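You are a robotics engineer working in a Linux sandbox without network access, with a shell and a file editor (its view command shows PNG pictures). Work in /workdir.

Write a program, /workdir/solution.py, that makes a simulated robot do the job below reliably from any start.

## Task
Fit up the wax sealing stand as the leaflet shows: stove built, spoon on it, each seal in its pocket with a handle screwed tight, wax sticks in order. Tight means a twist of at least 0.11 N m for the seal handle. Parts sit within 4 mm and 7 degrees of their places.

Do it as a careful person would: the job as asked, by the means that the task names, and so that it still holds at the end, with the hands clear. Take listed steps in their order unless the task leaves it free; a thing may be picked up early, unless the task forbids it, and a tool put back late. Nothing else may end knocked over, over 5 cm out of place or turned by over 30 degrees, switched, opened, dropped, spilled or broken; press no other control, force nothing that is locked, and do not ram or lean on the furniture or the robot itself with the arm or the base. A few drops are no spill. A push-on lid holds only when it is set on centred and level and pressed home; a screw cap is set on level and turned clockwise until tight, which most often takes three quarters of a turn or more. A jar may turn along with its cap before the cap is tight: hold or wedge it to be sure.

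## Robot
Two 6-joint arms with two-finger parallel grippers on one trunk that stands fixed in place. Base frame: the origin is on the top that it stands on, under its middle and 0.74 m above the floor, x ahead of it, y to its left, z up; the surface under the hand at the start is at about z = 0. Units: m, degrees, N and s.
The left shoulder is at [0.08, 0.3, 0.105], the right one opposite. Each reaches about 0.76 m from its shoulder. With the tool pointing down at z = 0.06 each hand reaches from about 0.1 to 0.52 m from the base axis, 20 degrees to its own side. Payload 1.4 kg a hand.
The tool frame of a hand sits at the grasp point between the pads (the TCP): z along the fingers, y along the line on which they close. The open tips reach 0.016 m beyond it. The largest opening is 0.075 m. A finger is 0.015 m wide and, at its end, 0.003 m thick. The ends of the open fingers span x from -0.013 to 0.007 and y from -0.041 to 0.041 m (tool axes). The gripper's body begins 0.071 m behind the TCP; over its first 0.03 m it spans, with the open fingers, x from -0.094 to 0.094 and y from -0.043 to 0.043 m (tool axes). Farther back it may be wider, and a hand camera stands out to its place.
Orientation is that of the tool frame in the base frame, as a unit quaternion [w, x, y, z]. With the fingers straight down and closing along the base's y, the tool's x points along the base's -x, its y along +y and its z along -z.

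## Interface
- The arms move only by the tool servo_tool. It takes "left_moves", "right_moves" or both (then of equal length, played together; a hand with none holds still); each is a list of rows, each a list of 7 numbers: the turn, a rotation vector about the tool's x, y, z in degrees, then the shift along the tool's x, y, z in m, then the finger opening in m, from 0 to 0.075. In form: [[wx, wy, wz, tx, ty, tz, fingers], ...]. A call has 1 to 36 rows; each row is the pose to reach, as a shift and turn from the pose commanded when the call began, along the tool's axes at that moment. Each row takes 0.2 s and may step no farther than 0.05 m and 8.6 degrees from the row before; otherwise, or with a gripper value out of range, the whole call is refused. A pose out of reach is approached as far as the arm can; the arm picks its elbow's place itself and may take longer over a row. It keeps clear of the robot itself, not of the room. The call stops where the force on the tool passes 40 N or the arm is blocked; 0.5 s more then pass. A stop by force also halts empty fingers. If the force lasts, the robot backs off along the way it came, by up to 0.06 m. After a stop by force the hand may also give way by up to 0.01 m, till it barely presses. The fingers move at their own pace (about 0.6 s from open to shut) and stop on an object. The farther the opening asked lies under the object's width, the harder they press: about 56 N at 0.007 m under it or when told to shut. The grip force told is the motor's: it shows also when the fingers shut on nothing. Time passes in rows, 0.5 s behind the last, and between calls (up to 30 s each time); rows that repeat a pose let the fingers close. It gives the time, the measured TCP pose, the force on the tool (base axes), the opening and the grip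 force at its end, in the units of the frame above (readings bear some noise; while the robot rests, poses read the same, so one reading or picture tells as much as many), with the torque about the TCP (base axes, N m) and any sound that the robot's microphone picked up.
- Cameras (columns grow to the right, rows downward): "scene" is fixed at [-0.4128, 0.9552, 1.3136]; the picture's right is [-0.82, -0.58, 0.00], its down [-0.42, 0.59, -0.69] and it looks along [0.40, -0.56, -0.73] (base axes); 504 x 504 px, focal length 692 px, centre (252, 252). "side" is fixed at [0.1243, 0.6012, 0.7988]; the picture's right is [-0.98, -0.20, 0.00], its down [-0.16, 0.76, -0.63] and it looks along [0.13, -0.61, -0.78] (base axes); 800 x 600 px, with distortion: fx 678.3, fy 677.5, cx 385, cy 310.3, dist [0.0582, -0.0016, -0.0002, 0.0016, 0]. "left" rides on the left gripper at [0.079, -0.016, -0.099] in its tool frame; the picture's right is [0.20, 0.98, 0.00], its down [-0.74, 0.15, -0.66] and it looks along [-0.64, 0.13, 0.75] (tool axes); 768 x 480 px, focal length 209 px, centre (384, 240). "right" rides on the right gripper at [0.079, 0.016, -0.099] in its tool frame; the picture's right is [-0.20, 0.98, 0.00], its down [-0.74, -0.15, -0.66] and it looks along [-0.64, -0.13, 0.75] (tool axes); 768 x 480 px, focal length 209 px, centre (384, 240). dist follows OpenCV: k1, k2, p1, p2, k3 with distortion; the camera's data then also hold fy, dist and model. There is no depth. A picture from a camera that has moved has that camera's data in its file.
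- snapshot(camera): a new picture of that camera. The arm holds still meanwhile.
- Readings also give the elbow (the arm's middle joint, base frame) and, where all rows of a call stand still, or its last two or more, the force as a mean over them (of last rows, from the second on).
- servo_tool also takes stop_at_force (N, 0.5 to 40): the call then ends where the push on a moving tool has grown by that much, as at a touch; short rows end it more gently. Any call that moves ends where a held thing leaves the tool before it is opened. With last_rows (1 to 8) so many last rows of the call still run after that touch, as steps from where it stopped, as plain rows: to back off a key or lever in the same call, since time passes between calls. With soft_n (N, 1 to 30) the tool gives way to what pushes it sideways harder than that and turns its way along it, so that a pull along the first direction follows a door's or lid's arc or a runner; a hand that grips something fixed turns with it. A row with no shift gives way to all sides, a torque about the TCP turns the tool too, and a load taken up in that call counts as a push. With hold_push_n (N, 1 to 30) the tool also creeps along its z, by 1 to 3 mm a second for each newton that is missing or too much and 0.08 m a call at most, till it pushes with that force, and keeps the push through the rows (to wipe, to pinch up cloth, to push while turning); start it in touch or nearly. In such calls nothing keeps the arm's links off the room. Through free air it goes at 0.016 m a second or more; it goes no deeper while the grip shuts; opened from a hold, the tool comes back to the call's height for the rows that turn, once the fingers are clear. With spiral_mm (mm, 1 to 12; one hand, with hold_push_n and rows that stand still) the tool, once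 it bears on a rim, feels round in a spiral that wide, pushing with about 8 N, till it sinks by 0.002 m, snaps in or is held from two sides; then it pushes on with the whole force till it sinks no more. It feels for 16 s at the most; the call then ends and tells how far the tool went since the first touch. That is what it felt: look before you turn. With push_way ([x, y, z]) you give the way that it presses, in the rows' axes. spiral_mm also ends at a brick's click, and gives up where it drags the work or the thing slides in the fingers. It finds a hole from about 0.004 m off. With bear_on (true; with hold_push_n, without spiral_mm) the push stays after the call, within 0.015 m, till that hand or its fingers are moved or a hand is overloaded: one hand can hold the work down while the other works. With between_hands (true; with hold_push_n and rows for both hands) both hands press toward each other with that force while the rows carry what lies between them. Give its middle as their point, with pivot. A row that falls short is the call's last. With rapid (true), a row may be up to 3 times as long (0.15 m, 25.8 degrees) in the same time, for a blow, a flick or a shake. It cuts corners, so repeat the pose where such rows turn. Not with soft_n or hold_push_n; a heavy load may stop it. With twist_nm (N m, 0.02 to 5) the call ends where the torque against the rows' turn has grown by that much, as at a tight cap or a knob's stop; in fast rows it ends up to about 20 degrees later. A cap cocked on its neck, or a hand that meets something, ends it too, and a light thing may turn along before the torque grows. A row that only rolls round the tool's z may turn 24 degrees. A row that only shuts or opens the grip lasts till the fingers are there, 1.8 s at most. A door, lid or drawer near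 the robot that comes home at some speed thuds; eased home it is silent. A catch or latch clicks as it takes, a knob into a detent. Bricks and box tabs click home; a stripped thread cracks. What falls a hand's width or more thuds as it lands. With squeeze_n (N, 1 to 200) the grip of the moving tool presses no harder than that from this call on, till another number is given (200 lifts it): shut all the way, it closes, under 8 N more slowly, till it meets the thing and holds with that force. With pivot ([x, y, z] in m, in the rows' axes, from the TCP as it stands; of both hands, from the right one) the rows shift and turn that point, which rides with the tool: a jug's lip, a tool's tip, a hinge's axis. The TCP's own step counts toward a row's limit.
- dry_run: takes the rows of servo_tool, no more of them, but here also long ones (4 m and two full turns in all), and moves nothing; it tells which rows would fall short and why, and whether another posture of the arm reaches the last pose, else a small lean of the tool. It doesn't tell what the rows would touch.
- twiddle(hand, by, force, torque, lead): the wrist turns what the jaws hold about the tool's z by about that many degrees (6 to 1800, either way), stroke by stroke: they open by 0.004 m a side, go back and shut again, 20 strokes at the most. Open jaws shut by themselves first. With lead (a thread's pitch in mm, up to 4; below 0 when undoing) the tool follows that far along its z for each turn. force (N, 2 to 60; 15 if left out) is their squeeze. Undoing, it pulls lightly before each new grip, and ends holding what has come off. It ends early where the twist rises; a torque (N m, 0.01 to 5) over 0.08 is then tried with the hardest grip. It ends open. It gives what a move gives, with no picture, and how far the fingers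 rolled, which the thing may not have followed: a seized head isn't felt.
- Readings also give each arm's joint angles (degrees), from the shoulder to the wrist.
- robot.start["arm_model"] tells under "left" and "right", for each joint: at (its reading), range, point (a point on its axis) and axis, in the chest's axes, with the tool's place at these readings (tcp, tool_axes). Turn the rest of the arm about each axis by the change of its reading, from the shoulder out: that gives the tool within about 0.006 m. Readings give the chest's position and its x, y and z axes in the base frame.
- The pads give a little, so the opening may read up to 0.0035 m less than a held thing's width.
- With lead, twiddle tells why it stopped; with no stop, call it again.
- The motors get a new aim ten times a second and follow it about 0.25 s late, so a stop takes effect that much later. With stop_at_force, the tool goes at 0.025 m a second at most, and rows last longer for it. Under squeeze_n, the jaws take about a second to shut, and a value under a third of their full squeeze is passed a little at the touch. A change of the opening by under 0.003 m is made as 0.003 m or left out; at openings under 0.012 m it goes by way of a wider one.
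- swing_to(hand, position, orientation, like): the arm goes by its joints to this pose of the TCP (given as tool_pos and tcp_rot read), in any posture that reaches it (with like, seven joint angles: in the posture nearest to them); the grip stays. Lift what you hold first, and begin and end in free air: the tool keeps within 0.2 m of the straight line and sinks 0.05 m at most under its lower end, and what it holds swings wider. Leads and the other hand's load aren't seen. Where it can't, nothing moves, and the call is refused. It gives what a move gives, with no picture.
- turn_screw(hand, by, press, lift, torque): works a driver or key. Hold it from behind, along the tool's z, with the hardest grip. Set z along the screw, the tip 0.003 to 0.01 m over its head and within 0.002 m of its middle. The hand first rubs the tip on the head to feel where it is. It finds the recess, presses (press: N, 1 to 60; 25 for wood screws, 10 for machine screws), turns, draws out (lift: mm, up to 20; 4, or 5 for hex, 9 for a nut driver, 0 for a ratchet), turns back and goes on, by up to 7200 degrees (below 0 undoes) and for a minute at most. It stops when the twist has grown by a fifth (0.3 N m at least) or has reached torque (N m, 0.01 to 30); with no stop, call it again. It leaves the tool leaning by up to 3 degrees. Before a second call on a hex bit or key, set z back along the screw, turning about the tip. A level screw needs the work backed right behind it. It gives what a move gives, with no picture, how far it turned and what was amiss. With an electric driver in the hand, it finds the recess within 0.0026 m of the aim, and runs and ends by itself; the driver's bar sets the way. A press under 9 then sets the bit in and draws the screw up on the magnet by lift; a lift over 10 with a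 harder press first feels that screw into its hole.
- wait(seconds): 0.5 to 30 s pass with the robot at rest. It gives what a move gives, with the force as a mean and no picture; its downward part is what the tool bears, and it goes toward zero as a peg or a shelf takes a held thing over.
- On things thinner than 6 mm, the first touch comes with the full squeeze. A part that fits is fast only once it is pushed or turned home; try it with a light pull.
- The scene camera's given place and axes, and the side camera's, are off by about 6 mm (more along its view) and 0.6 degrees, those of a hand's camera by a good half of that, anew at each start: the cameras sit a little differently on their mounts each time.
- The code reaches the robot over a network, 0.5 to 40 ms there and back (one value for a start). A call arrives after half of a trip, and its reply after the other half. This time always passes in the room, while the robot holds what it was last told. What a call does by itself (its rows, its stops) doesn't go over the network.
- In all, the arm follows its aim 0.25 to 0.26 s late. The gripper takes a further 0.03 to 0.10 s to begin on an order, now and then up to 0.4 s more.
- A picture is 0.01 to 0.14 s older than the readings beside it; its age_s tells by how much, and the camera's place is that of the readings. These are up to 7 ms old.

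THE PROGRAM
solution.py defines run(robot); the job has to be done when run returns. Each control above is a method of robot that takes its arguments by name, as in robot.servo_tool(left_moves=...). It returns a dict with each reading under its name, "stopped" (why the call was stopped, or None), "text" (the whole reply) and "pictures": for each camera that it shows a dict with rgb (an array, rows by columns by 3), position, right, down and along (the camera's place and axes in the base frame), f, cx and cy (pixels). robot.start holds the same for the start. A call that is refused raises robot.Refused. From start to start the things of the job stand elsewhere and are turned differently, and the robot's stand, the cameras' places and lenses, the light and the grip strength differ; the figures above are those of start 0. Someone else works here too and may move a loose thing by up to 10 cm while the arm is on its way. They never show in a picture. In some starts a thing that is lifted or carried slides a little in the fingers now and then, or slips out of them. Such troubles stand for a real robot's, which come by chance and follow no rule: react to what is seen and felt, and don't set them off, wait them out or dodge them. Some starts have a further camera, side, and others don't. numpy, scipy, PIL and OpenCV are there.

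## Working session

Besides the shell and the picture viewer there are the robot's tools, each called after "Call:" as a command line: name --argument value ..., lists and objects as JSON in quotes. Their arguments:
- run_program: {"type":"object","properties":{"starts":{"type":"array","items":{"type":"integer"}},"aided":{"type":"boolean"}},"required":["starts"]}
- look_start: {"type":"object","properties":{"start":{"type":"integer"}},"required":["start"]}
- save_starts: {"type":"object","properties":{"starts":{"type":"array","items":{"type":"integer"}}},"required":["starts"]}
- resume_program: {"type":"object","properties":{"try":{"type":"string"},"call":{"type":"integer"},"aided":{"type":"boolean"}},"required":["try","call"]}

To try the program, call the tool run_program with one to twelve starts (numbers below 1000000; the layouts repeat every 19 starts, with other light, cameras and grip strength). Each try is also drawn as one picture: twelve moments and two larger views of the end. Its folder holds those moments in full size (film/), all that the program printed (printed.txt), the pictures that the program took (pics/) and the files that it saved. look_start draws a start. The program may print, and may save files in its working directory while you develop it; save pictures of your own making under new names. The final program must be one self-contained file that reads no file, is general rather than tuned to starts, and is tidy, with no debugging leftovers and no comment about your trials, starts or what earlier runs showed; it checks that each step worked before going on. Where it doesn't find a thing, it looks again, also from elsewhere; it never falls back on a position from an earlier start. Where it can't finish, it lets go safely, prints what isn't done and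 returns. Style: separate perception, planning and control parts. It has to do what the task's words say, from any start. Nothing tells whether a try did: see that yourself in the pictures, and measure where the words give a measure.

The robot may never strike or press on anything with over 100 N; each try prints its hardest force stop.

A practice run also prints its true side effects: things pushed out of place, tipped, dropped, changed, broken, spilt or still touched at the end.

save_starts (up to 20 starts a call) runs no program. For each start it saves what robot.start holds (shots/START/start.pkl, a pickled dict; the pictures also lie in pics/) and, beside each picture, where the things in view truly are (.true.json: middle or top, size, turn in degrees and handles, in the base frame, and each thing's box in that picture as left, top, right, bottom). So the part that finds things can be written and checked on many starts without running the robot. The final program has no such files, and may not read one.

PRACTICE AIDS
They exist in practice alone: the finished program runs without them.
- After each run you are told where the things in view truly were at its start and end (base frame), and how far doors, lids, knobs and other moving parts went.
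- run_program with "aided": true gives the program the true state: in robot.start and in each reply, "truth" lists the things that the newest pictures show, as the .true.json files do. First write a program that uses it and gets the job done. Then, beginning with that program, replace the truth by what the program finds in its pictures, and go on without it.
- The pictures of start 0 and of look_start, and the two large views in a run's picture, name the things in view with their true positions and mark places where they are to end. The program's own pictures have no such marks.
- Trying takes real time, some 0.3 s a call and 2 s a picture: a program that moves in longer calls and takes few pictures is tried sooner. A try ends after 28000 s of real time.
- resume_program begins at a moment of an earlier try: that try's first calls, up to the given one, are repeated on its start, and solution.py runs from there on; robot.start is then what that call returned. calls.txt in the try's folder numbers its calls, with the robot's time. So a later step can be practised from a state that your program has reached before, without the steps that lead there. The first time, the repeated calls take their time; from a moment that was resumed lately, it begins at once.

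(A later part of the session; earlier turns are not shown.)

```bash
cd /workdir && cat src/70_skills.py
```

```text
def ramp(*stages):
    """A stroke through stages, each a tool pose, a force, and the number of rows that lead to it."""
    stroke = [stages[0][:2]]
    for (start, before, _), (end, after, rows) in zip(stages, stages[1:]):
        stroke += [(nudged(start, gap(end, start) * share), before + (after - before) * share)
                   for share in np.arange(1, rows + 1) / rows]
    return stroke


class Worker:
    """The two arms, the first at work and the second parked, and what they can do with a part."""

    PUSH = 2.0  # N: enough to feel a part into its seat, too little to shove the stand
    EMPTY = 0.003  # the opening under which the fingers hold nothing
    TWIST = 0.17  # N m over the free twist: a handle is tight, with a margin for the reading
    SCREW_SQUEEZE = 25  # N: the pads slip before a thread is overloaded
    MOST_PICTURES = 32  # in one survey
    FINDING_VIEWS = (-0.06, 0.13, 0.17, 10, 10), (-0.09, 0.05, 0.18, 20, 15), (-0.08, 0.2, 0.18, -20, 15)
    CALIBRATING_VIEWS = (-0.05, 0.05, 0.15, 40, 25), (-0.11, 0.08, 0.15, -20, 10), (-0.04, 0.11, 0.15, 10, 25)
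    # How far from its last place a part is sought, how far beyond the board, and from what distance.
    SEARCHES = (0.13, 0.05, 0.28), (0.24, 0.09, 0.24), (np.inf, 0.05, 0.31), (np.inf, 0.13, 0.23)

    def __init__(self, robot, scene):
        self.scene = scene
        self.arms = [Arm(robot, side, scene) for side in ('right', 'left')]
        self.expect_parked()

    # ---- getting about

    def expect_parked(self):
        for arm, other in self.arms, self.arms[::-1]:
            arm.kinematics.other = other.kinematics.capsules(other.kinematics.parked)

    def park(self, arm):
        if np.abs(arm.kinematics.parked - arm.joints).max() > rad(5):
            arm.follow(plan_route(arm, arm.kinematics.parked, arm.fingers, Relief(self.scene.bodies())))

    def use(self, arm):
        if arm is not self.arms[0]:
            self.park(self.arms[0])
            self.arms.reverse()

    def withdraw(self):
        self.park(self.arms[0])

    @staticmethod
    def swing(arm, x, y, z, roll, pitch):
        """Move high over the table to a view that is given for the left arm; returns whether the arm gets there."""
        side = np.sign(arm.kinematics.base[1])
        yaw = heading(np.array([x, side * y]) - arm.calibration.state[:2]) + side * rad(roll)
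        try:
            arm.follow(joint_steps(arm.joints, arm.path_of(tool_pose((x, side * y, z), yaw, rad(pitch)))))
        except Refusal:
            return False
        return True

    def get_bearings(self):
        """Have each arm find the stand and calibrate itself on it; returns the pictures taken."""
        pictures = []
        for arm in self.arms:
            arm.follow(joint_steps(arm.joints, arm.kinematics.rest - rad([0, 16, -6, 0, 0, 0])))
        for arm in self.arms[::-1]:
            if not any(self.swing(arm, *view) and arm.find_stand() for view in self.FINDING_VIEWS):
                raise Trouble('the stand is not in sight')
            pictures += [arm.look() for view in self.CALIBRATING_VIEWS if self.swing(arm, *view)]
            self.scene.robot = frame(np.r_[arm.calibration.state[:2] - arm.kinematics.base, 0])
            if arm is not self.arms[0]:
                self.park(arm)
        return pictures

    # ---- looking around

    def survey(self, points, distance, times, pictures=(), least=1):
        """Add to pictures till each point is seen so many times, from different sides and within a distance."""
        lookouts = Lookouts(self.arms, points, distance, Relief(self.scene.bodies()))
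        pictures = [picture for picture in pictures if picture.located]
        for picture in pictures:
            lookouts.note(picture)
        for _ in range(self.MOST_PICTURES - len(pictures)):
            arm, tool = lookouts.next(self.arms[0], times, least)
            if arm is None:
                break
            try:
                self.use(arm)
                arm.fingers = FULL_OPENING
                arm.travel(tool)
            except Refusal:
                continue
            if arm.look().located:
                pictures.append(arm.picture)
                lookouts.note(arm.picture)
        log(' survey', len(points), distance, len(pictures), (lookouts.counts < times).sum())
        return pictures

    def review(self, parts):
        """Look afresh at some parts, and at where the lost ones were; returns the pictures."""
        known = [part for part in parts if part.pose is not None and not self.scene.covered(part)]
        points = [carry(self.scene.pose(part), part.kind.middle) for part in known]
        points += [carry(part.last, part.kind.middle) for part in self.scene.parts if part.last is not None]
        pictures = self.survey(np.array(points), 0.24, 2) if points else []
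        for part in known if pictures else ():
            self.scene.track(part, pictures)
        return pictures

    def seek(self, parts, pictures=()):
        """Look for those of some parts that are lost: near where they were, then everywhere."""
        for radius, margin, distance in self.SEARCHES:
            lost, points = [part for part in parts if part.pose is None], self.scene.ground(margin)
            lasts = np.reshape([part.last[:2, 3] for part in lost if part.last is not None], (-1, 1, 2))
            apart = np.linalg.norm(points[:, :2] - lasts, axis=2).min(0, initial=np.inf)
            if lost and (apart <= radius).any():
                pictures = self.survey(points[apart <= radius], distance, 1, pictures, 2)
                if pictures:
                    Finder(self.scene, pictures).find(lost)
                log(' seek', radius, [(p.kind.name, p.pose is not None and (carry(p.pose, p.kind.middle) * 1e3).round(), p.pose is not None and true_at(p, self.scene)) for p in lost])
                pictures = ()
        for part in parts:
            part.last = None

    # ---- taking, holding and letting go

    def pick(self, part, plan):
        arm, pictures, planned = plan.arm, [], part.pose
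        self.use(arm)
        arm.fingers = min(plan.width + 2 * plan.room, FULL_OPENING)
        arm.travel(backed(part.pose @ plan.grasp, HOVER))
        for height in (HOVER, 0.012, 0, 0, 0):
            if pictures:
                arm.line(backed(part.pose @ plan.grasp, height))
            pictures.append(arm.look())
            part.pose = planned
            self.scene.track(part, pictures)
            if part.pose is None:
                raise Trouble(f'the {part.kind.name} is not where it was')
            miss = gap(arm.tool, backed(part.pose @ plan.grasp, height))
            log('  pick', height, fmt(miss), pictures[-1].counts)
            if height == 0 and np.linalg.norm(miss[:3]) < 0.0016:
                break
        if np.linalg.norm(miss[:3]) > 0.006:
            raise Trouble(f'the hand does not get to the {part.kind.name}')
        arm.grip(0, part.kind.squeeze)
        # The pads centre the part between them and square it up.
        pose = inv(arm.tool) @ part.pose
        gripped = pose @ plan.grasp
        pose = shifted(turned(pose, turn_between(gripped[:3, 1], Y), gripped[:3, 3]), -gripped[1, 3] * Y)
        arm.load, part.pose = Load(part, pose, pose, arm.opening), None
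        log('  gripped', arm.opening, plan.width)
        if not -0.0045 < arm.opening - plan.width < 0.002:
            self.let_go(arm)
            raise Trouble(f'the {part.kind.name} is not gripped as planned')
        arm.line(backed(arm.tool, 0.008), backed(arm.tool, HOVER), step=0.008)
        self.regard(arm, arm.look())

    def fit_load(self, arm, views, tries):
        """Fit the held part to pictures, given with their cameras' poses in the tool."""
        screens = [(shape, inv(arm.tool) @ pose) for shape, pose in self.scene.screens(arm.held)]
        return fit_in_hand(arm.load.part.kind, arm.load.known, views, screens, tries)

    def regard(self, arm, picture, tries=20):
        """See by the hand's own camera whether the held part has slid."""
        load = arm.load
        if arm.opening < self.EMPTY:
            raise Trouble(f'the {load.part.kind.name} has slipped out')
        kept, best = self.fit_load(arm, [(picture, picture.mount)], tries)
        fit = best if best.support > kept.support + 0.06 else kept
        slide = np.linalg.norm(carry(fit.pose - load.known, load.part.kind.shape.corners), axis=1).max()
        load.doubtful |= slide > 0.002 or (tries > 0 and fit.support < 0.3) or abs(arm.opening - load.opening) > 0.0015
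        log('   in hand', fmt(gap(fit.pose, load.known)), fit.count, '%.2f %.2f' % (kept.support, best.support), '%.1f' % (slide * 1e3), arm.opening, 'DOUBT' * int(load.doubtful), true_held(arm, kept.pose))
        load.pose, load.opening = kept.pose, arm.opening

    def witness(self, arm):
        """Have the other arm look at the held part from the side: the hand's own camera cannot tell how far it slid."""
        other, load, views = self.arms[1], arm.load, [(arm.picture, arm.picture.mount)]
        other.kinematics.other, other.fingers = arm.kinematics.capsules(arm.joints), FULL_OPENING
        load.part.pose = arm.held
        for tool in plan_side_views(other, arm, Relief(self.scene.bodies()))[:20:4]:
            try:
                other.travel(tool)
            except Refusal:
                continue
            picture = other.look()
            camera = inv(arm.tool) @ picture.pose
            hulls = [on_finger(hull, np.sign(camera[1, 3]), arm.opening) for hull in FINGER_HULLS] + [BODY_HULL]
            picture.leave_out(carry(arm.tool, hull) for hull in hulls)
            if picture.located:
                views.append((picture, camera))
                break
        self.park(other)
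        self.expect_parked()
        load.part.pose = None
        kept, best = self.fit_load(arm, views, 60)
        fit = best if best.support > kept.support + 0.1 / len(views) ** 2 else kept
        log('   WITNESS', len(views), (views[-1][1][:3, 3] * 1e3).round(), fmt(gap(fit.pose, load.known)), fit.count, '%.2f %.2f' % (kept.support, best.support), true_held(arm, fit.pose))
        load.pose, load.known, load.doubtful = fit.pose, fit.pose, False
        if fit.support < 0.25:
            raise Trouble(f'it is not clear how the {load.part.kind.name} sits in the hand')

    def let_go(self, arm):
        """Open the fingers and back off; the part counts as lost. Returns pictures of where it was let go."""
        self.scene.lose(arm.load.part, arm.held)
        arm.load = None
        arm.grip(max(arm.opening, 0.008) + 0.002 + 2 * FINGER_ROOM)
        beside = arm.look()
        self.back_off(arm)
        return [beside, arm.look()]

    @staticmethod
    def back_off(arm):
        for height in (HOVER, 0.02, 0.01):
            try:
                return arm.line(backed(arm.tool, height), step=0.008)
            except Refusal:
                continue

    def set_down(self, arm, target):
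        """Put the held part on the board at a pose."""
        arm.travel(backed(target @ inv(arm.load.pose), 0.015))
        self.regard(arm, arm.look())
        tool = target @ inv(arm.load.pose)
        stroke = ramp((arm.tool, 0 * Z, 0), (shifted(tool, 0.003 * Z), 0 * Z, 3), (tool, -Z, 3), (tool, 0 * Z, 1))
        arm.press(stroke, 0 * Z)
        part = arm.load.part
        self.let_go(arm)
        self.seek([part], self.review([]))

    def shove(self, part, arm, stroke):
        """Push a part along with the shut fingers, as far as it goes easily; it then counts as lost."""
        self.use(arm)
        arm.grip(0, 15)
        arm.travel(backed(stroke[0], HOVER))
        arm.look()
        if arm.settle(lambda: stroke[0], 0.0016) > 0.004:
            raise Trouble(f'the hand does not get behind the {part.kind.name}')
        self.scene.lose(part, shifted(part.pose, (stroke[-1] - stroke[1])[:3, 3]))
        for tool in stroke[1:]:
            arm.line(tool, step=0.008)
            log('  shove', fmt(gap(arm.tool, tool)), arm.force)
            if np.linalg.norm(gap(arm.tool, tool)[:3]) > 0.005:
                break
        self.back_off(arm)

    def free_hands(self):
        """Get the working hand clear and empty, and the other arm parked."""
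        arm = self.arms[0]
        self.park(self.arms[1])
        self.expect_parked()
        if arm.load:
            arm.load.part.pose = None
            arm.grip(0, arm.load.part.kind.squeeze)
            if arm.opening < self.EMPTY:
                self.scene.lose(arm.load.part, self.scene.dropped(arm.load.part.kind, arm.held))
                arm.load = None
        if not arm.load and arm.fingers == 0:
            arm.grip(arm.opening + 2 * FINGER_ROOM)
        if arm.tool[2, 3] < 0.14:
            self.back_off(arm)
        if arm.load:
            self.set_down(arm, plan_aside(arm, Relief(self.scene.bodies())))

    def recover(self, place):
        """After trouble at a place: free the hands, see what has become of the parts around, and seek the lost ones."""
        self.scene.landmarks.doubt_stand(0.002)
        for arm in self.arms:
            arm.calibration.doubt_base(0.001)
        self.free_hands()
        pictures = self.review([part for part in self.scene.parts if part.pose is not None
                                and np.linalg.norm(self.scene.pose(part)[:2, 3] - place[:2]) < 0.12])
        self.seek([part for part in self.scene.parts if part.last is not None], pictures)

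    # ---- fitting

    def insert(self, arm, seat, turn):
        """Feel the held part into its seat: leaning, so that its low edge dips in, sliding it home, then upright.
        Returns whether it went all the way down."""
        def tool(ahead, height, lean):
            return feeling_pose(self.scene.stand @ seat.pose @ turn, seat, lead, ahead, height, lean) @ inv(load.pose)

        def depth():
            return gap(tool(0, 0, 0), arm.tool)[2]

        load, back, push = arm.load, -0.002 * bool(seat.tilt), -self.PUSH * Z
        clear = 0.003 + np.abs(np.sin(seat.tilt)) * np.abs(load.part.kind.shape.solids[0].rings[0]).max()
        for attempt in range(5):
            leads = plan_lead(arm, seat, self.scene.stand @ seat.pose @ turn, Relief(self.scene.bodies()))
            lead = leads[attempt % len(leads)]
            (arm.line if attempt else arm.travel)(tool(back, clear + 0.008 + 0.006 * load.doubtful, 1))
            self.regard(arm, arm.look())
            if load.doubtful or FORCE_WITNESS:
                self.witness(arm)
            miss = arm.settle(lambda: tool(back, clear, 1), 0.0016 if seat.tilt else 0.001)
            self.regard(arm, arm.picture, 0)
            log('  hover', deg(heading(lead)).round(), fmt(gap(arm.tool, tool(back, clear, 1))), arm.picture.counts, self.scene.landmarks.stand * 1e3)
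            load.doubtful |= miss > 0.004
            if load.doubtful:
                continue
            slide, foot = self.PUSH * lead * bool(seat.tilt), load.pose[:3, 3]
            stages = [(arm.tool, 0 * Z, 0), (tool(back, 0, 1), 0 * Z, 2), (tool(back, 0, 1), push, 2)]
            if seat.tilt:
                stages += [(tool(0.0005, -0.001, 1), push + slide, 6), (tool(0.0005, -0.003, 0), push + slide / 3, 6)]
            arm.press(ramp(*stages, (tool(0, -min(seat.depth, 0.006), 0), push, 3)), foot)
            self.scene.landmarks.doubt_stand(0.001)
            self.regard(arm, arm.look(), 0)
            log('  felt', fmt(gap(arm.tool, tool(0, 0, 0))), arm.force, self.scene.landmarks.stand * 1e3)
            if depth() > 0.0025:
                for harder in (1, 2.5):
                    rows = 2 + int((seat.depth - depth()) / 0.004)
                    arm.press(ramp((arm.tool, push, 0), (tool(0, -seat.depth, 0), harder * push, max(rows, 2))), foot)
                    self.regard(arm, arm.look(), 0)
                    log('  down', fmt(gap(arm.tool, tool(0, 0, 0))), arm.force, self.scene.landmarks.stand * 1e3)
                    if depth() > seat.depth - 0.0025:
                        break
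                arm.press(ramp((arm.tool, push, 0), (arm.tool, 0 * Z, 2)), foot)
                return depth() > seat.depth - 0.0035 and not load.doubtful
            arm.press(ramp((arm.tool, push, 0), (arm.tool, 0 * Z, 1), (shifted(arm.tool, 0.008 * Z), 0 * Z, 3)), foot)
            load.doubtful = True
        raise Trouble(f'the {load.part.kind.name} does not go in')

    def place(self, arm, seat, turn):
        """Leave the held part in a seat, and see that it sits there."""
        part = arm.load.part
        home, pictures = self.insert(arm, seat, turn), self.let_go(arm)
        if home:
            part.pose, part.last = self.scene.stand @ seat.pose @ turn, None
            self.scene.accept(part, seat)
            self.scene.track(part, pictures)
        if not part.seat:
            self.seek([part], self.review([]))
            if not self.scene.accept(part, seat):
                raise Trouble(f'the {part.kind.name} does not sit in its place')
        log('  seated', home, true_at(part, self.scene))

    def tighten(self, handle):
        """Screw a handle down stroke by stroke till one meets the twist; squeeze harder if the pads slip early."""
        arm, arc = plan_strokes(self.arms, self.scene.pose(handle), Relief(self.scene.bodies([handle])))
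        if arm is None:
            raise Impasse('no arm can turn the handle')
        self.use(arm)
        opening = arm.fingers = 0.026 + 2 * STROKE_ROOM
        arm.travel(backed(self.scene.pose(handle) @ arc[0], 0.02))
        arm.look()
        log('  strokes', arm.side, len(arc), deg(arm.path_of(self.scene.pose(handle) @ arc[[0, -1]])).round().tolist())
        arm.settle(lambda: self.scene.pose(handle) @ arc[0], 0.0025)
        bulb, bottom = carry(inv(arc[0]), 0.055 * Z), handle.seat.pose[2, 3] - handle.seat.thread
        share, turned_by, twist, firm, free = (len(arc) - 1) / STROKE_STEPS, 0, 0, 0, []
        while turned_by < 6 and firm < 6 and twist < self.TWIST:
            if turned_by:
                arm.follow(arm.path_of(self.scene.pose(handle) @ arc[-2::-1]))
                arm.look()
            miss = gap(arm.tool, self.scene.pose(handle) @ arc[0])  # DEV
            arm.grip(0, self.SCREW_SQUEEZE * 1.2 ** max(firm - 1, 0))
            if not 0.021 < arm.opening < 0.028:
                raise Trouble('the handle is not gripped as planned')
            arm.press([(tool, -self.PUSH * Z) for tool in self.scene.pose(handle) @ arc], bulb)
            twist = arm.moment[2] - np.median(free or 0)
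            firm = firm + 1 if twist > self.TWIST / 2 else 0
            free += [arm.moment[2]] * (not firm)
            log('   stroke', '%.2f' % turned_by, fmt(miss), arm.opening, '%.2f' % twist, self.scene.landmarks.stand * 1e3, true_at(handle, self.scene))
            arm.grip(opening)
            self.scene.landmarks.doubt_stand(0.0003)
            turned_by, handle.pose[2, 3] = turned_by + share, max(bottom, handle.pose[2, 3] - share * THREAD_PITCH)
        beside = arm.look()
        self.back_off(arm)
        self.scene.track(handle, [beside, arm.look()])
        handle.tight = twist >= self.TWIST and handle.seat is not None and handle.pose[2, 3] < bottom + 0.0025
        if not handle.tight:
            raise Trouble('the handle does not screw down tight')
```

```bash
cd /workdir && cat src/10_things.py
```

```text
# =========================================================================================== the things of the job

STAND_AHEAD = np.array([0.38, 0.0])  # in the robot's frame: where the search for the stand begins
BOARD_TOP, STAND_TOP, RACK_TOP = 0.009, 0.039, 0.025
BOARD = rectangle(0.165, 0.38) + [-0.06, 0]
TABLE = rectangle(0.32, 0.53) + [-0.06, 0]  # as much of it as matters
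STAND = rectangle(0.068, 0.14)
GRID = 0.02
STOVE = np.array([0.025, 0.04])
TRIPOD = ring(0.0265, count=3, start=rad(-90))
STICK_HOLES = {'red': np.array([-0.044, 0.112]), 'green': np.array([-0.044, 0.072]), 'blue': np.array([-0.044, 0.032])}
POCKETS = {'square': np.array([0.036, -0.04]), 'hexagon': np.array([0.036, -0.106]), 'oval': np.array([-0.032, -0.073])}
SEAL_FACES = {'square': rectangle(0.011), 'hexagon': ring(0.0145, count=6, start=rad(30)),
              'oval': ring(0.01, 0.0165, 20)}
OPENINGS = ([ring(0.0195) + STOVE] + [1.03 * SEAL_FACES[name] + POCKETS[name] for name in POCKETS]
            + [ring(0.0042, count=8) + STOVE + hole for hole in TRIPOD]
            + [rectangle(0.0058) + hole for hole in STICK_HOLES.values()])
RACK_XS, LEG_RACK_Y, STICK_RACK_Y = (-0.03, 0.015, 0.06), 0.2, 0.265
RACKS = [rectangle(0.058, 0.0131) + [0.015, y] for y in (LEG_RACK_Y, STICK_RACK_Y)]
LYING = frame(rotation=spin(Y, np.pi / 2))

STAND_SHAPE = Shape(prism(STAND, BOARD_TOP, STAND_TOP),
                    prism(ring(0.003, count=8) + [0.025, 0.12], STAND_TOP, 0.077),
                    prism(rectangle(0.011, 0.003) + [0.025, 0.12], 0.077, 0.083),
                    *[prism(rectangle(0.002, 0.003) + [x, 0.12], 0.083, 0.093) for x in (0.016, 0.034)])
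FITTINGS_SHAPE = Shape(prism(rectangle(0.015, 0.008) + [-0.145, 0.1], 0, 0.015),
                       *[prism(rack, 0, RACK_TOP) for rack in RACKS],
                       *[prism(ring(0.003, count=6) + [x, -0.27], 0, 0.016) for x in (-0.06, 0, 0.06)])
BOARD_SHAPE = Shape(prism(BOARD, 0, BOARD_TOP), *FITTINGS_SHAPE.solids)
BOARD_LABEL = rectangle(0.02, 0.06) + [-0.205, 0.305]
LEAFLET_FOOT, LEAFLET_TOP, LEAFLET_BACK = np.array([0.12, 0, 0]), np.array([0.272, 0, 0.265]), 0.32
LEAFLET_WIDTH, LEAFLET_PLAY, LEAFLET_DRAWING = 0.42, 0.07, np.array([-0.172, -0.032])  # the dark view from above, in y
UNSEEN_SHAPE = Shape(prism(TABLE, 0, 0.036), prism(rectangle(0.058, 0.045) + [0.015, 0.233], 0, 0.1))
SURROUNDS_SHAPE = Shape(*[prism(rectangle(0.5, 0.05) + [-0.1, y], 0, 0.6) for y in (-0.63, 0.63)])  # never looked at
ROBOT_SHAPE = Shape(prism(ring(0.06, count=12), 0, 0.07), prism(ring(0.03, count=8), 0, 0.5),
                    *[prism(rectangle(0.045, 0.1) + [0.06, y], 0, 0.02) for y in (-0.3, 0.3)],
                    *[prism(ring(0.06, count=8) + [0.065, y], 0, 0.15) for y in (-0.3, 0.3)])


def leaflet_shape(width):
    rows = np.linspace(LEAFLET_FOOT, LEAFLET_TOP, 40)
    return Shape(Solid([at_height(rectangle((LEAFLET_BACK - x) / 2, width / 2) + [(LEAFLET_BACK + x) / 2, 0], z)
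                        for x, _, z in rows]))


# Colours against the board's, as the logarithms of red over green, green, and blue over green: means and spreads.
COLOURS = {'board': ([0, 0, 0], [0.06, 0.35, 0.06]), 'white': ([0.24, 0.45, -0.21], [0.06, 0.3, 0.08]),
           'walnut': ([0.49, -0.66, -0.37], [0.08, 0.35, 0.1]), 'brass': ([0.5, -0.2, -0.93], [0.16, 0.5, 0.28]),
           'copper': ([0.78, -0.5, -0.59], [0.2, 0.6, 0.19]), 'beech': ([0.45, 0.1, -0.48], [0.08, 0.3, 0.1]),
           'black': ([0.2, -0.75, -0.1], [0.06, 0.35, 0.06]), 'maroon': ([0.85, -0.75, -0.15], [0.18, 0.3, 0.09]),
           'red': ([1.34, -0.98, -0.14], [0.25, 0.35, 0.13]), 'green': ([-0.4, -0.51, -0.49], [0.26, 0.3, 0.12]),
           'blue': ([-0.15, -0.51, 0.43], [0.19, 0.3, 0.14])}
AKIN = [{'red', 'maroon'}, {'copper', 'beech'}, {'copper', 'brass'}]  # easily taken for each other
TINT = {name: number for number, name in enumerate([*COLOURS, 'rim', 'hidden'])}

FULL_OPENING = 0.075
# A fingertip's outline as the hand camera sees it, and the finger's hull: tool x, distance outward of the pad, tool z.
FINGER_OUTLINE = 1e-3 * np.array([[-22.6, -0.4, -6.9], [-3.5, -0.9, 13.9], [6.5, -0.5, 14.9], [7.5, 1.7, 14.2],
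                                  [7.6, 6.4, -12.5], [7.7, 16.3, -36.5]])
FINGER_HULLS = [1e-3 * np.array([[-3.5, 0, 14.5], [7.5, 0, 14.8], [7.5, 1.8, 14.4], [7.6, 6.4, -12.5], [7.6, 0, -12.5],
                                 [-27, 0, -12.5]]),
                1e-3 * np.array([[7.6, 6.4, -12.5], [7.6, 0, -12.5], [-27, 0, -12.5], [8, 0, -66], [8, 30, -66],
                                 [-70, 0, -66], [-70, 30, -66]])]
BODY_HULL = np.array(list(itertools.product((-0.08, 0.0), (-0.06, 0.06), (-0.064, -0.1))))


def on_finger(points, side, opening):
    return np.c_[points[:, 0], side * (points[:, 1] + opening / 2), points[:, 2]]


def finger_points(depths):
    """Points on a finger's pad and on its back, at depths along the tool's z."""
    knots = [-0.066, -0.0365, -0.0125, 0.015]
    points = []
    for z in depths:
        rear = np.interp(z, knots, [-0.07, -0.047, -0.027, -0.0035])
        thick = np.interp(z, knots, [0.03, 0.0163, 0.0064, 0.002])
        points += [(x, w, z) for x in np.linspace(rear, 0.0076, int((0.0076 - rear) / 0.007) + 2) for w in (0, thick)]
    return np.array(points)


def block_points(low, high, step=0.02):
    axes = [np.linspace(a, b, int((b - a) / step) + 2) for a, b in zip(low, high)]
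    points = np.array(list(itertools.product(*axes)))
    return points[((points == low) | (points == high)).any(1)]


FINGER = finger_points([0.015, 0.01, 0.004, -0.003, -0.0125, -0.023, -0.0365, -0.05])
HAND = np.vstack([block_points([-0.09, -0.052, -0.1], [0.008, 0.052, -0.068]),
                  block_points([-0.074, -0.03, -0.19], [-0.014, 0.03, -0.12], 0.035),
                  block_points([0.068, -0.03, -0.128], [0.105, 0.03, -0.088], 0.025)])
WRIST = block_points([-0.03, -0.03, -0.03], [0.08, 0.03, 0.1], 0.04)
# Balls (x, y, z, radius) that the robot keeps clear of its own body: the camera, the gripper's body, the fingers.
HAND_BALLS = np.array([(0.088, 0, -0.107, 0.03)]
                      + [(x, y, -0.08, 0.03) for x in (-0.085, -0.04, 0.005) for y in (-0.045, 0, 0.045)]
                      + [(x, side * y, z, 0.005) for side in (-1, 1)
                         for x, y, z in [(0.005, 0.04, 0.012), (0.008, 0.05, -0.03), (-0.03, 0.045, -0.02)]])


@dataclass
class Grasps:
    tools: np.ndarray  # tool poses in the part's frame
    widths: np.ndarray
    costs: np.ndarray

    def __add__(self, other):
        return Grasps(*(np.concatenate(pair) for pair in zip(vars(self).values(), vars(other).values())))

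    def __getitem__(self, index):
        return Grasps(self.tools[index], self.widths[index], self.costs[index])


def pinches(places, width, reach, rise, pitches=range(-20, 41, 10), cost=0.0):
    """Grasps at places whose y is the closing line and whose z is up. The fingertips come down to reach under a place,
    and the pads bear up to rise over it."""
    pad = finger_points(np.linspace(0.015, -0.03, 46))[::2]
    tools = []
    for pitch in rad(pitches):
        points = carry(tool_pose((0, 0, 0), 0, pitch), pad)
        bearing = points[points[:, 2] <= points[:, 2].min() + reach + rise]
        tools.append(tool_pose((-bearing[:, 0].mean(), 0, -reach - points[:, 2].min()), 0, pitch))
    tools = (np.reshape(places, (-1, 1, 4, 4)) @ np.array(tools)).reshape(-1, 4, 4)
    return Grasps(tools, np.full(len(tools), width), np.full(len(tools), cost))


ROUND = 24  # so many turns stand for all turns of a round part
ANY_PITCH = range(-30, 31, 15)


def turns(count, start=0.0):
    return frame(rotation=spin(Z, start + np.arange(count) * 2 * np.pi / count))


def raised(z):
    return frame(np.multiply.outer(z, Z))


def sideways(heights, count):
    """Places on the axis of a part that lies on one of so many sides, either way round."""
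    return raised(heights)[..., None, None, :, :] @ turns(count)[:, None] @ inv(LYING) @ turns(2)


BORNE_OUT = 0.32  # the least share of its edges that pictures show of a part where it truly is


@dataclass(eq=False)
class Kind:
    """A kind of part. Its frame lies at the middle of its foot, as it stands in the finished stand."""
    name: str
    shape: Shape
    symmetry: np.ndarray  # turns that leave it looking the same
    grasps: Grasps
    rests: np.ndarray     # its poses on level ground, the usual one first
    spots: np.ndarray     # points in it, each with the tint that shows there
    squeeze: float = 55
    rack: float = None    # the y of the rack in which it is stored
    roller: np.ndarray = None  # a point on the axis along its x about which it can roll between the pads
    borne_out: float = BORNE_OUT  # lower where it mirrors the ground that it lies on

    @cached_property
    def middle(self):
        return carry(self.symmetry, (self.shape.corners.min(0) + self.shape.corners.max(0)) / 2).mean(0)

    @cached_property
    def reach(self):
        """How far it stands out from each axis through its middle."""
        return np.linalg.norm(np.cross((self.shape.corners - self.middle)[:, None], np.eye(3)), axis=2).max(0)

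    @property
    def stores(self):
        return frame(np.reshape([(x, self.rack, BOARD_TOP) for x in RACK_XS if self.rack], (-1, 3)))

    def nearest_up(self, poses):
        """The direction in the part that points up in the level rest nearest to each pose."""
        ups = poses[..., 2, :3]
        if len(self.symmetry) == ROUND:
            rests = carry(frame(rotation=spin(Z, heading(ups))), np.abs(self.rests[:, 2, :3]))
        else:
            rests = (self.rests[:, None] @ self.symmetry)[..., 2, :3].reshape(-1, 3) + 0 * ups[..., None, :]
        nearest = np.sum(rests * ups[..., None, :], -1).argmax(-1)
        return np.take_along_axis(rests, nearest[..., None, None], -2)[..., 0, :]

    def doubt(self, pose, shift, turn):
        """The covariance of a pose, from spreads of the middle (m) and of the turns about it (degrees)."""
        return doubt(shift, turn, lever=pose[:3, :3] @ self.middle)

    def lean(self, poses):
        """How far poses are tilted out of a level rest."""
        return angle_between(poses[..., 2, :3], self.nearest_up(poses))

    def aligned(self, pose, like):
        """Of the poses in which it looks as it does in one, the nearest to another."""
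        turn = inv(pose) @ like
        angle = np.arctan2(turn[1, 0] - turn[0, 1], turn[0, 0] + turn[1, 1])
        left = 0 if len(self.symmetry) == ROUND else wrap(angle, 2 * np.pi / len(self.symmetry))
        return pose @ frame(rotation=spin(Z, angle - left))

    def near(self, pose, other, shift, turn):
        """Whether two poses agree within a shift of the middle and a turn in degrees."""
        miss = gap(self.aligned(pose, other) @ frame(self.middle), other @ frame(self.middle))
        return np.linalg.norm(miss[:3]) < shift and np.linalg.norm(miss[3:]) < rad(turn)


def resting(shape, *tilts):
    """Poses on the ground z = 0 with the middle over the origin, for turns given as rotation vectors in degrees."""
    middle, rotations = (shape.corners.min(0) + shape.corners.max(0)) / 2, rot(rad(tilts))
    return np.array([frame(np.r_[-(turn @ middle)[:2], -(shape.corners @ turn[2]).min()], turn) for turn in rotations])


def spots(**groups):
    return np.vstack([np.c_[points, np.full(len(points), TINT[colour])] for colour, points in groups.items()])


def hoops(*profile, count=4):
    """Points on rings, given as pairs of height and radius."""
    return np.vstack([at_height(ring(radius, count=count, start=k), z) for k, (z, radius) in enumerate(profile)])


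def tea_light():
    shape = Shape(lathe([(0, 0.019), (0.0148, 0.019)], count=28))
    return Kind('tea light', shape, turns(ROUND), pinches(raised(0.0128) @ turns(ROUND), 0.038, 0.004, 0.002),
                resting(shape, (0, 0, 0)), spots(white=hoops((0.0145, 0.0155), (0.0145, 0.008), count=7),
                                                 rim=hoops((0.0148, 0.0187), count=16)), squeeze=15, borne_out=0.22)


def stove_leg():
    shape = Shape(lathe([(0, 0.004), (0.061, 0.004)], count=12),
                  lathe([(0.061, 0.0023), (0.065, 0.002), (0.069, 0.0005)], count=8))
    grasps = (pinches(raised(0.05) @ turns(ROUND), 0.008, 0.01, 0.01, range(0, 41, 10))
              + pinches(sideways(0.048, ROUND), 0.008, 0.0032, 0.002, range(-40, 1, 10), 0.5)
              + pinches(sideways([0.003, 0.018, 0.033, 0.048, 0.058], ROUND), 0.008, 0.0025, 0.002, ANY_PITCH, 2)
              + pinches(sideways(0.0345, ROUND) @ turns(1, rad(90)), 0.069, 0.0025, 0.002, ANY_PITCH, 3))
    return Kind('stove leg', shape, turns(ROUND), grasps, resting(shape, (0, 90, 0), (0, 0, 0)),
                spots(brass=np.outer(np.linspace(0.003, 0.06, 16), Z)), rack=LEG_RACK_Y)


def stove_plate():
    corners = np.vstack([corner + 0.0077 * ring(1, count=12, start=heading(corner) - rad(60))[:5] for corner in TRIPOD])
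    holes = [ring(0.0132)] + [ring(0.0027, count=8) + corner for corner in TRIPOD]
    shape = Shape(prism(corners, 0, 0.008, [(at_height(hole, 0.008), 1) for hole in holes]))
    across = turns(3)[:, None] @ frame((0, -0.0066, 0.004)) @ turns(2)
    return Kind('stove plate', shape, turns(3), pinches(across, 0.055, 0.0032, 0.004, range(-10, 31, 10)),
                resting(shape, (0, 0, 0)), spots(black=at_height(along_edges(0.88 * corners, 0.009)[0], 0.006)))


def seal(name, count, width, start):
    face = SEAL_FACES[name]
    shape = Shape(prism(face, 0, 0.018), lathe([(0.018, 0.003), (0.027, 0.003)], count=10))
    grasps = (pinches(raised(0.014) @ turns(count, start), width, 0.004, 0.004)
              + pinches(raised(0.023) @ turns(ROUND), 0.006, 0.004, 0.004, range(-10, 31, 10), 0.6)
              + pinches(sideways(0.012, count), np.ptp(face[:, 1]), 0.004, 0.004, range(-50, 51, 10), 1)
              + pinches(sideways(0.0135, count) @ turns(1, rad(90)), 0.027, 0.005, 0.003, ANY_PITCH, 2))
    inner = along_edges(0.8 * face, 0.009)[0][::3 if name == 'oval' else 1]
    return Kind(f'{name} seal', shape, turns(count), grasps, resting(shape, (0, 0, 0), (0, 90, 0)),
                spots(brass=np.vstack([at_height(inner, 0.003), at_height(inner, 0.016), 0.021 * Z, 0.025 * Z])))


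def seal_handle():
    profile = [(14, 7), (19, 6), (26, 6.7), (36, 8.9), (45, 11.6), (51, 12.9), (57, 13.1), (62.5, 12),
               (67.5, 9.2), (70.6, 4)]
    shape = Shape(lathe([(0, 0.008), (0.014, 0.008)], [(at_height(ring(0.004, count=10), 0), -1)], 16),
                  lathe(1e-3 * np.array(profile), count=16))
    grasps = (pinches(raised(0.055) @ turns(ROUND), 0.026, 0.008, 0.004, range(0, 41, 10))
              + pinches(sideways(0.055, ROUND), 0.026, 0.008, 0.004, range(-40, 41, 10))
              + pinches(sideways(0.055, ROUND), 0.026, 0.0035, 0.004, range(-40, 41, 10), 2)
              + pinches(sideways(0.007, ROUND), 0.016, 0.005, 0.004, range(-40, 41, 10), 2))
    return Kind('seal handle', shape, turns(ROUND), grasps, resting(shape, (0, 84.5, 0), (0, 0, 0)),
                spots(brass=hoops((0.003, 0.005), (0.01, 0.005)),
                      maroon=hoops((0.02, 0.004), (0.032, 0.006), (0.044, 0.009), (0.055, 0.01), (0.066, 0.006))))


def melting_spoon():
    shape = Shape(lathe([(0, 0.004), (0.006, 0.0086), (0.012, 0.0107)]),
                  lathe([(0.012, 0.017), (0.0135, 0.017)], [(at_height(ring(0.0114), 0.0135), 1)]),
                  prism(rectangle(0.015, 0.0025) + [0.03, 0], 0.012, 0.0135),
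                  lathe([(0.045, 0.0048), (0.048, 0.006), (0.098, 0.006), (0.102, 0.0036)], count=12,
                        pose=raised(0.0117) @ LYING))
    along = frame([(x, 0, 0.0117) for x in (0.056, 0.064)])[:, None, None]
    rolls = frame(rotation=spin(X, rad(np.arange(-40, 41, 10))))[:, None]
    places = along @ rolls @ turns(2)
    grasps = pinches(places, 0.012, 0.005, 0.002) + pinches(places, 0.012, 0.003, 0.002, cost=1)
    grasps.costs += 0.7 * (grasps.tools[:, 0, 0] > 0)  # the fingers hide the bowl from the camera
    copper = np.vstack([hoops((0.013, 0.014), count=10), [(x, 0, 0.013) for x in (0.022, 0.03, 0.038)]])
    beech = carry(raised(0.0117) @ LYING, hoops(*[(z, 0.003) for z in np.linspace(0.049, 0.098, 7)], count=2))
    return Kind('melting spoon', shape, turns(1), grasps, resting(shape, (0, 3.4, 0)),
                spots(copper=copper, beech=beech), roller=0.0117 * Z)


def wax_stick(colour):
    shape = Shape(prism(rectangle(0.0053), 0, 0.09))
    grasps = (pinches(raised(0.076) @ turns(4), 0.011, 0.01, 0.01, range(0, 41, 10))
              + pinches(sideways(0.07, 4), 0.011, 0.0045, 0.003, range(-40, 1, 10), 0.5)
              + pinches(sideways(np.linspace(0.005, 0.085, 6), 4), 0.011, 0.002, 0.003, ANY_PITCH, 2))
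    wax = np.vstack([at_height(rectangle(0.004), z) for z in np.linspace(0.02, 0.087, 5)])
    return Kind(f'{colour} wax stick', shape, turns(4), grasps, resting(shape, (0, 90, 0), (0, 0, 0)),
                spots(**{colour: wax}), squeeze=25, rack=STICK_RACK_Y)


TEA_LIGHT, LEG, PLATE, HANDLE, SPOON = tea_light(), stove_leg(), stove_plate(), seal_handle(), melting_spoon()
SEALS = {'square': seal('square', 4, 0.022, 0), 'hexagon': seal('hexagon', 6, 0.025, rad(30)),
         'oval': seal('oval', 2, 0.02, rad(90))}
STICKS = {colour: wax_stick(colour) for colour in STICK_HOLES}
LEG_PIN = Shape(LEG.shape.solids[1])


class Trouble(Exception):
    """A step did not go as planned."""


class Refusal(Trouble):
    """A move was not begun."""


class Impasse(Trouble):
    """A step could not be planned."""


@dataclass(eq=False)
class Seat:
    """A part's place in the stand's frame, and the way into it."""
    kind: Kind
    pose: np.ndarray
    depth: float         # how far the part sinks from the first touch on
    tilt: float = 0.0    # the lean at which its leading edge is slid home; negative where it goes over a stud
    leads: tuple = tuple(range(0, 360, 30))  # the directions in which it can be slid, in degrees
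    thread: float = 0.0  # how far it is then screwed down
    covers: tuple = ()   # the seats that have to be filled first
    borne_out: float = BORNE_OUT  # higher where a part that is stuck askew looks much as if it sat right

    @property
    def doubt(self):
        return self.kind.doubt(self.pose, [0.0008, 0.0008, 0.0008 + self.thread / 4], [1.2, 1.2, 2])

    def snapped(self, pose):
        """The pose in this seat that a pose comes close to; None if there is none."""
        exact = self.kind.aligned(shifted(self.pose, np.clip(pose[2, 3] - self.pose[2, 3], -self.thread, 0) * Z), pose)
        return exact if self.kind.near(pose, exact, 0.003, 5.5) else None


@dataclass(eq=False)
class Part:
    kind: Kind
    pose: np.ndarray = None   # in the cell, or in the stand's frame if it has a seat; None while it is held or lost
    doubt: np.ndarray = None  # that pose's covariance
    seat: Seat = None
    last: np.ndarray = None   # its pose in the cell when it was lost
    tight: bool = False


def sunk(kind, place, depth, tilt, *leads):
    return Seat(kind, frame((*place, STAND_TOP - depth)), depth, rad(tilt), *leads)


DIAGONALS = (45, 135, 225, 315)
THREAD_PITCH = 0.001


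def leaflet_order():
    """The seats in the order in which the leaflet fills them; of the legs, the far one comes first."""
    stove = [sunk(TEA_LIGHT, STOVE, 0.006, 5)] + [sunk(LEG, STOVE + hole, 0.0195, 10) for hole in TRIPOD[[1, 0, 2]]]
    plate = Seat(PLATE, frame((*STOVE, 0.0808)), 0.008, covers=tuple(stove))
    seals = [sunk(SEALS[name], POCKETS[name], 0.0078, 8, leads)
             for name, leads in [('square', DIAGONALS), ('hexagon', range(30, 360, 60)), ('oval', (90, 270))]]
    handles = [Seat(HANDLE, seat.pose @ raised(0.0222), 0.0048, -rad(8), thread=0.004, covers=(seat,))
               for seat in seals]
    spoon = Seat(SPOON, frame((*STOVE, 0.0778), spin(X, rad(1.5)) @ spin(Z, np.pi / 2)), 0.011, covers=(plate,),
                 borne_out=0.5)
    sticks = [sunk(STICKS[colour], hole, 0.02, 8, DIAGONALS) for colour, hole in STICK_HOLES.items()]
    return [*stove, plate, *seals, *handles, spoon, *sticks]


SEATS = leaflet_order()
```

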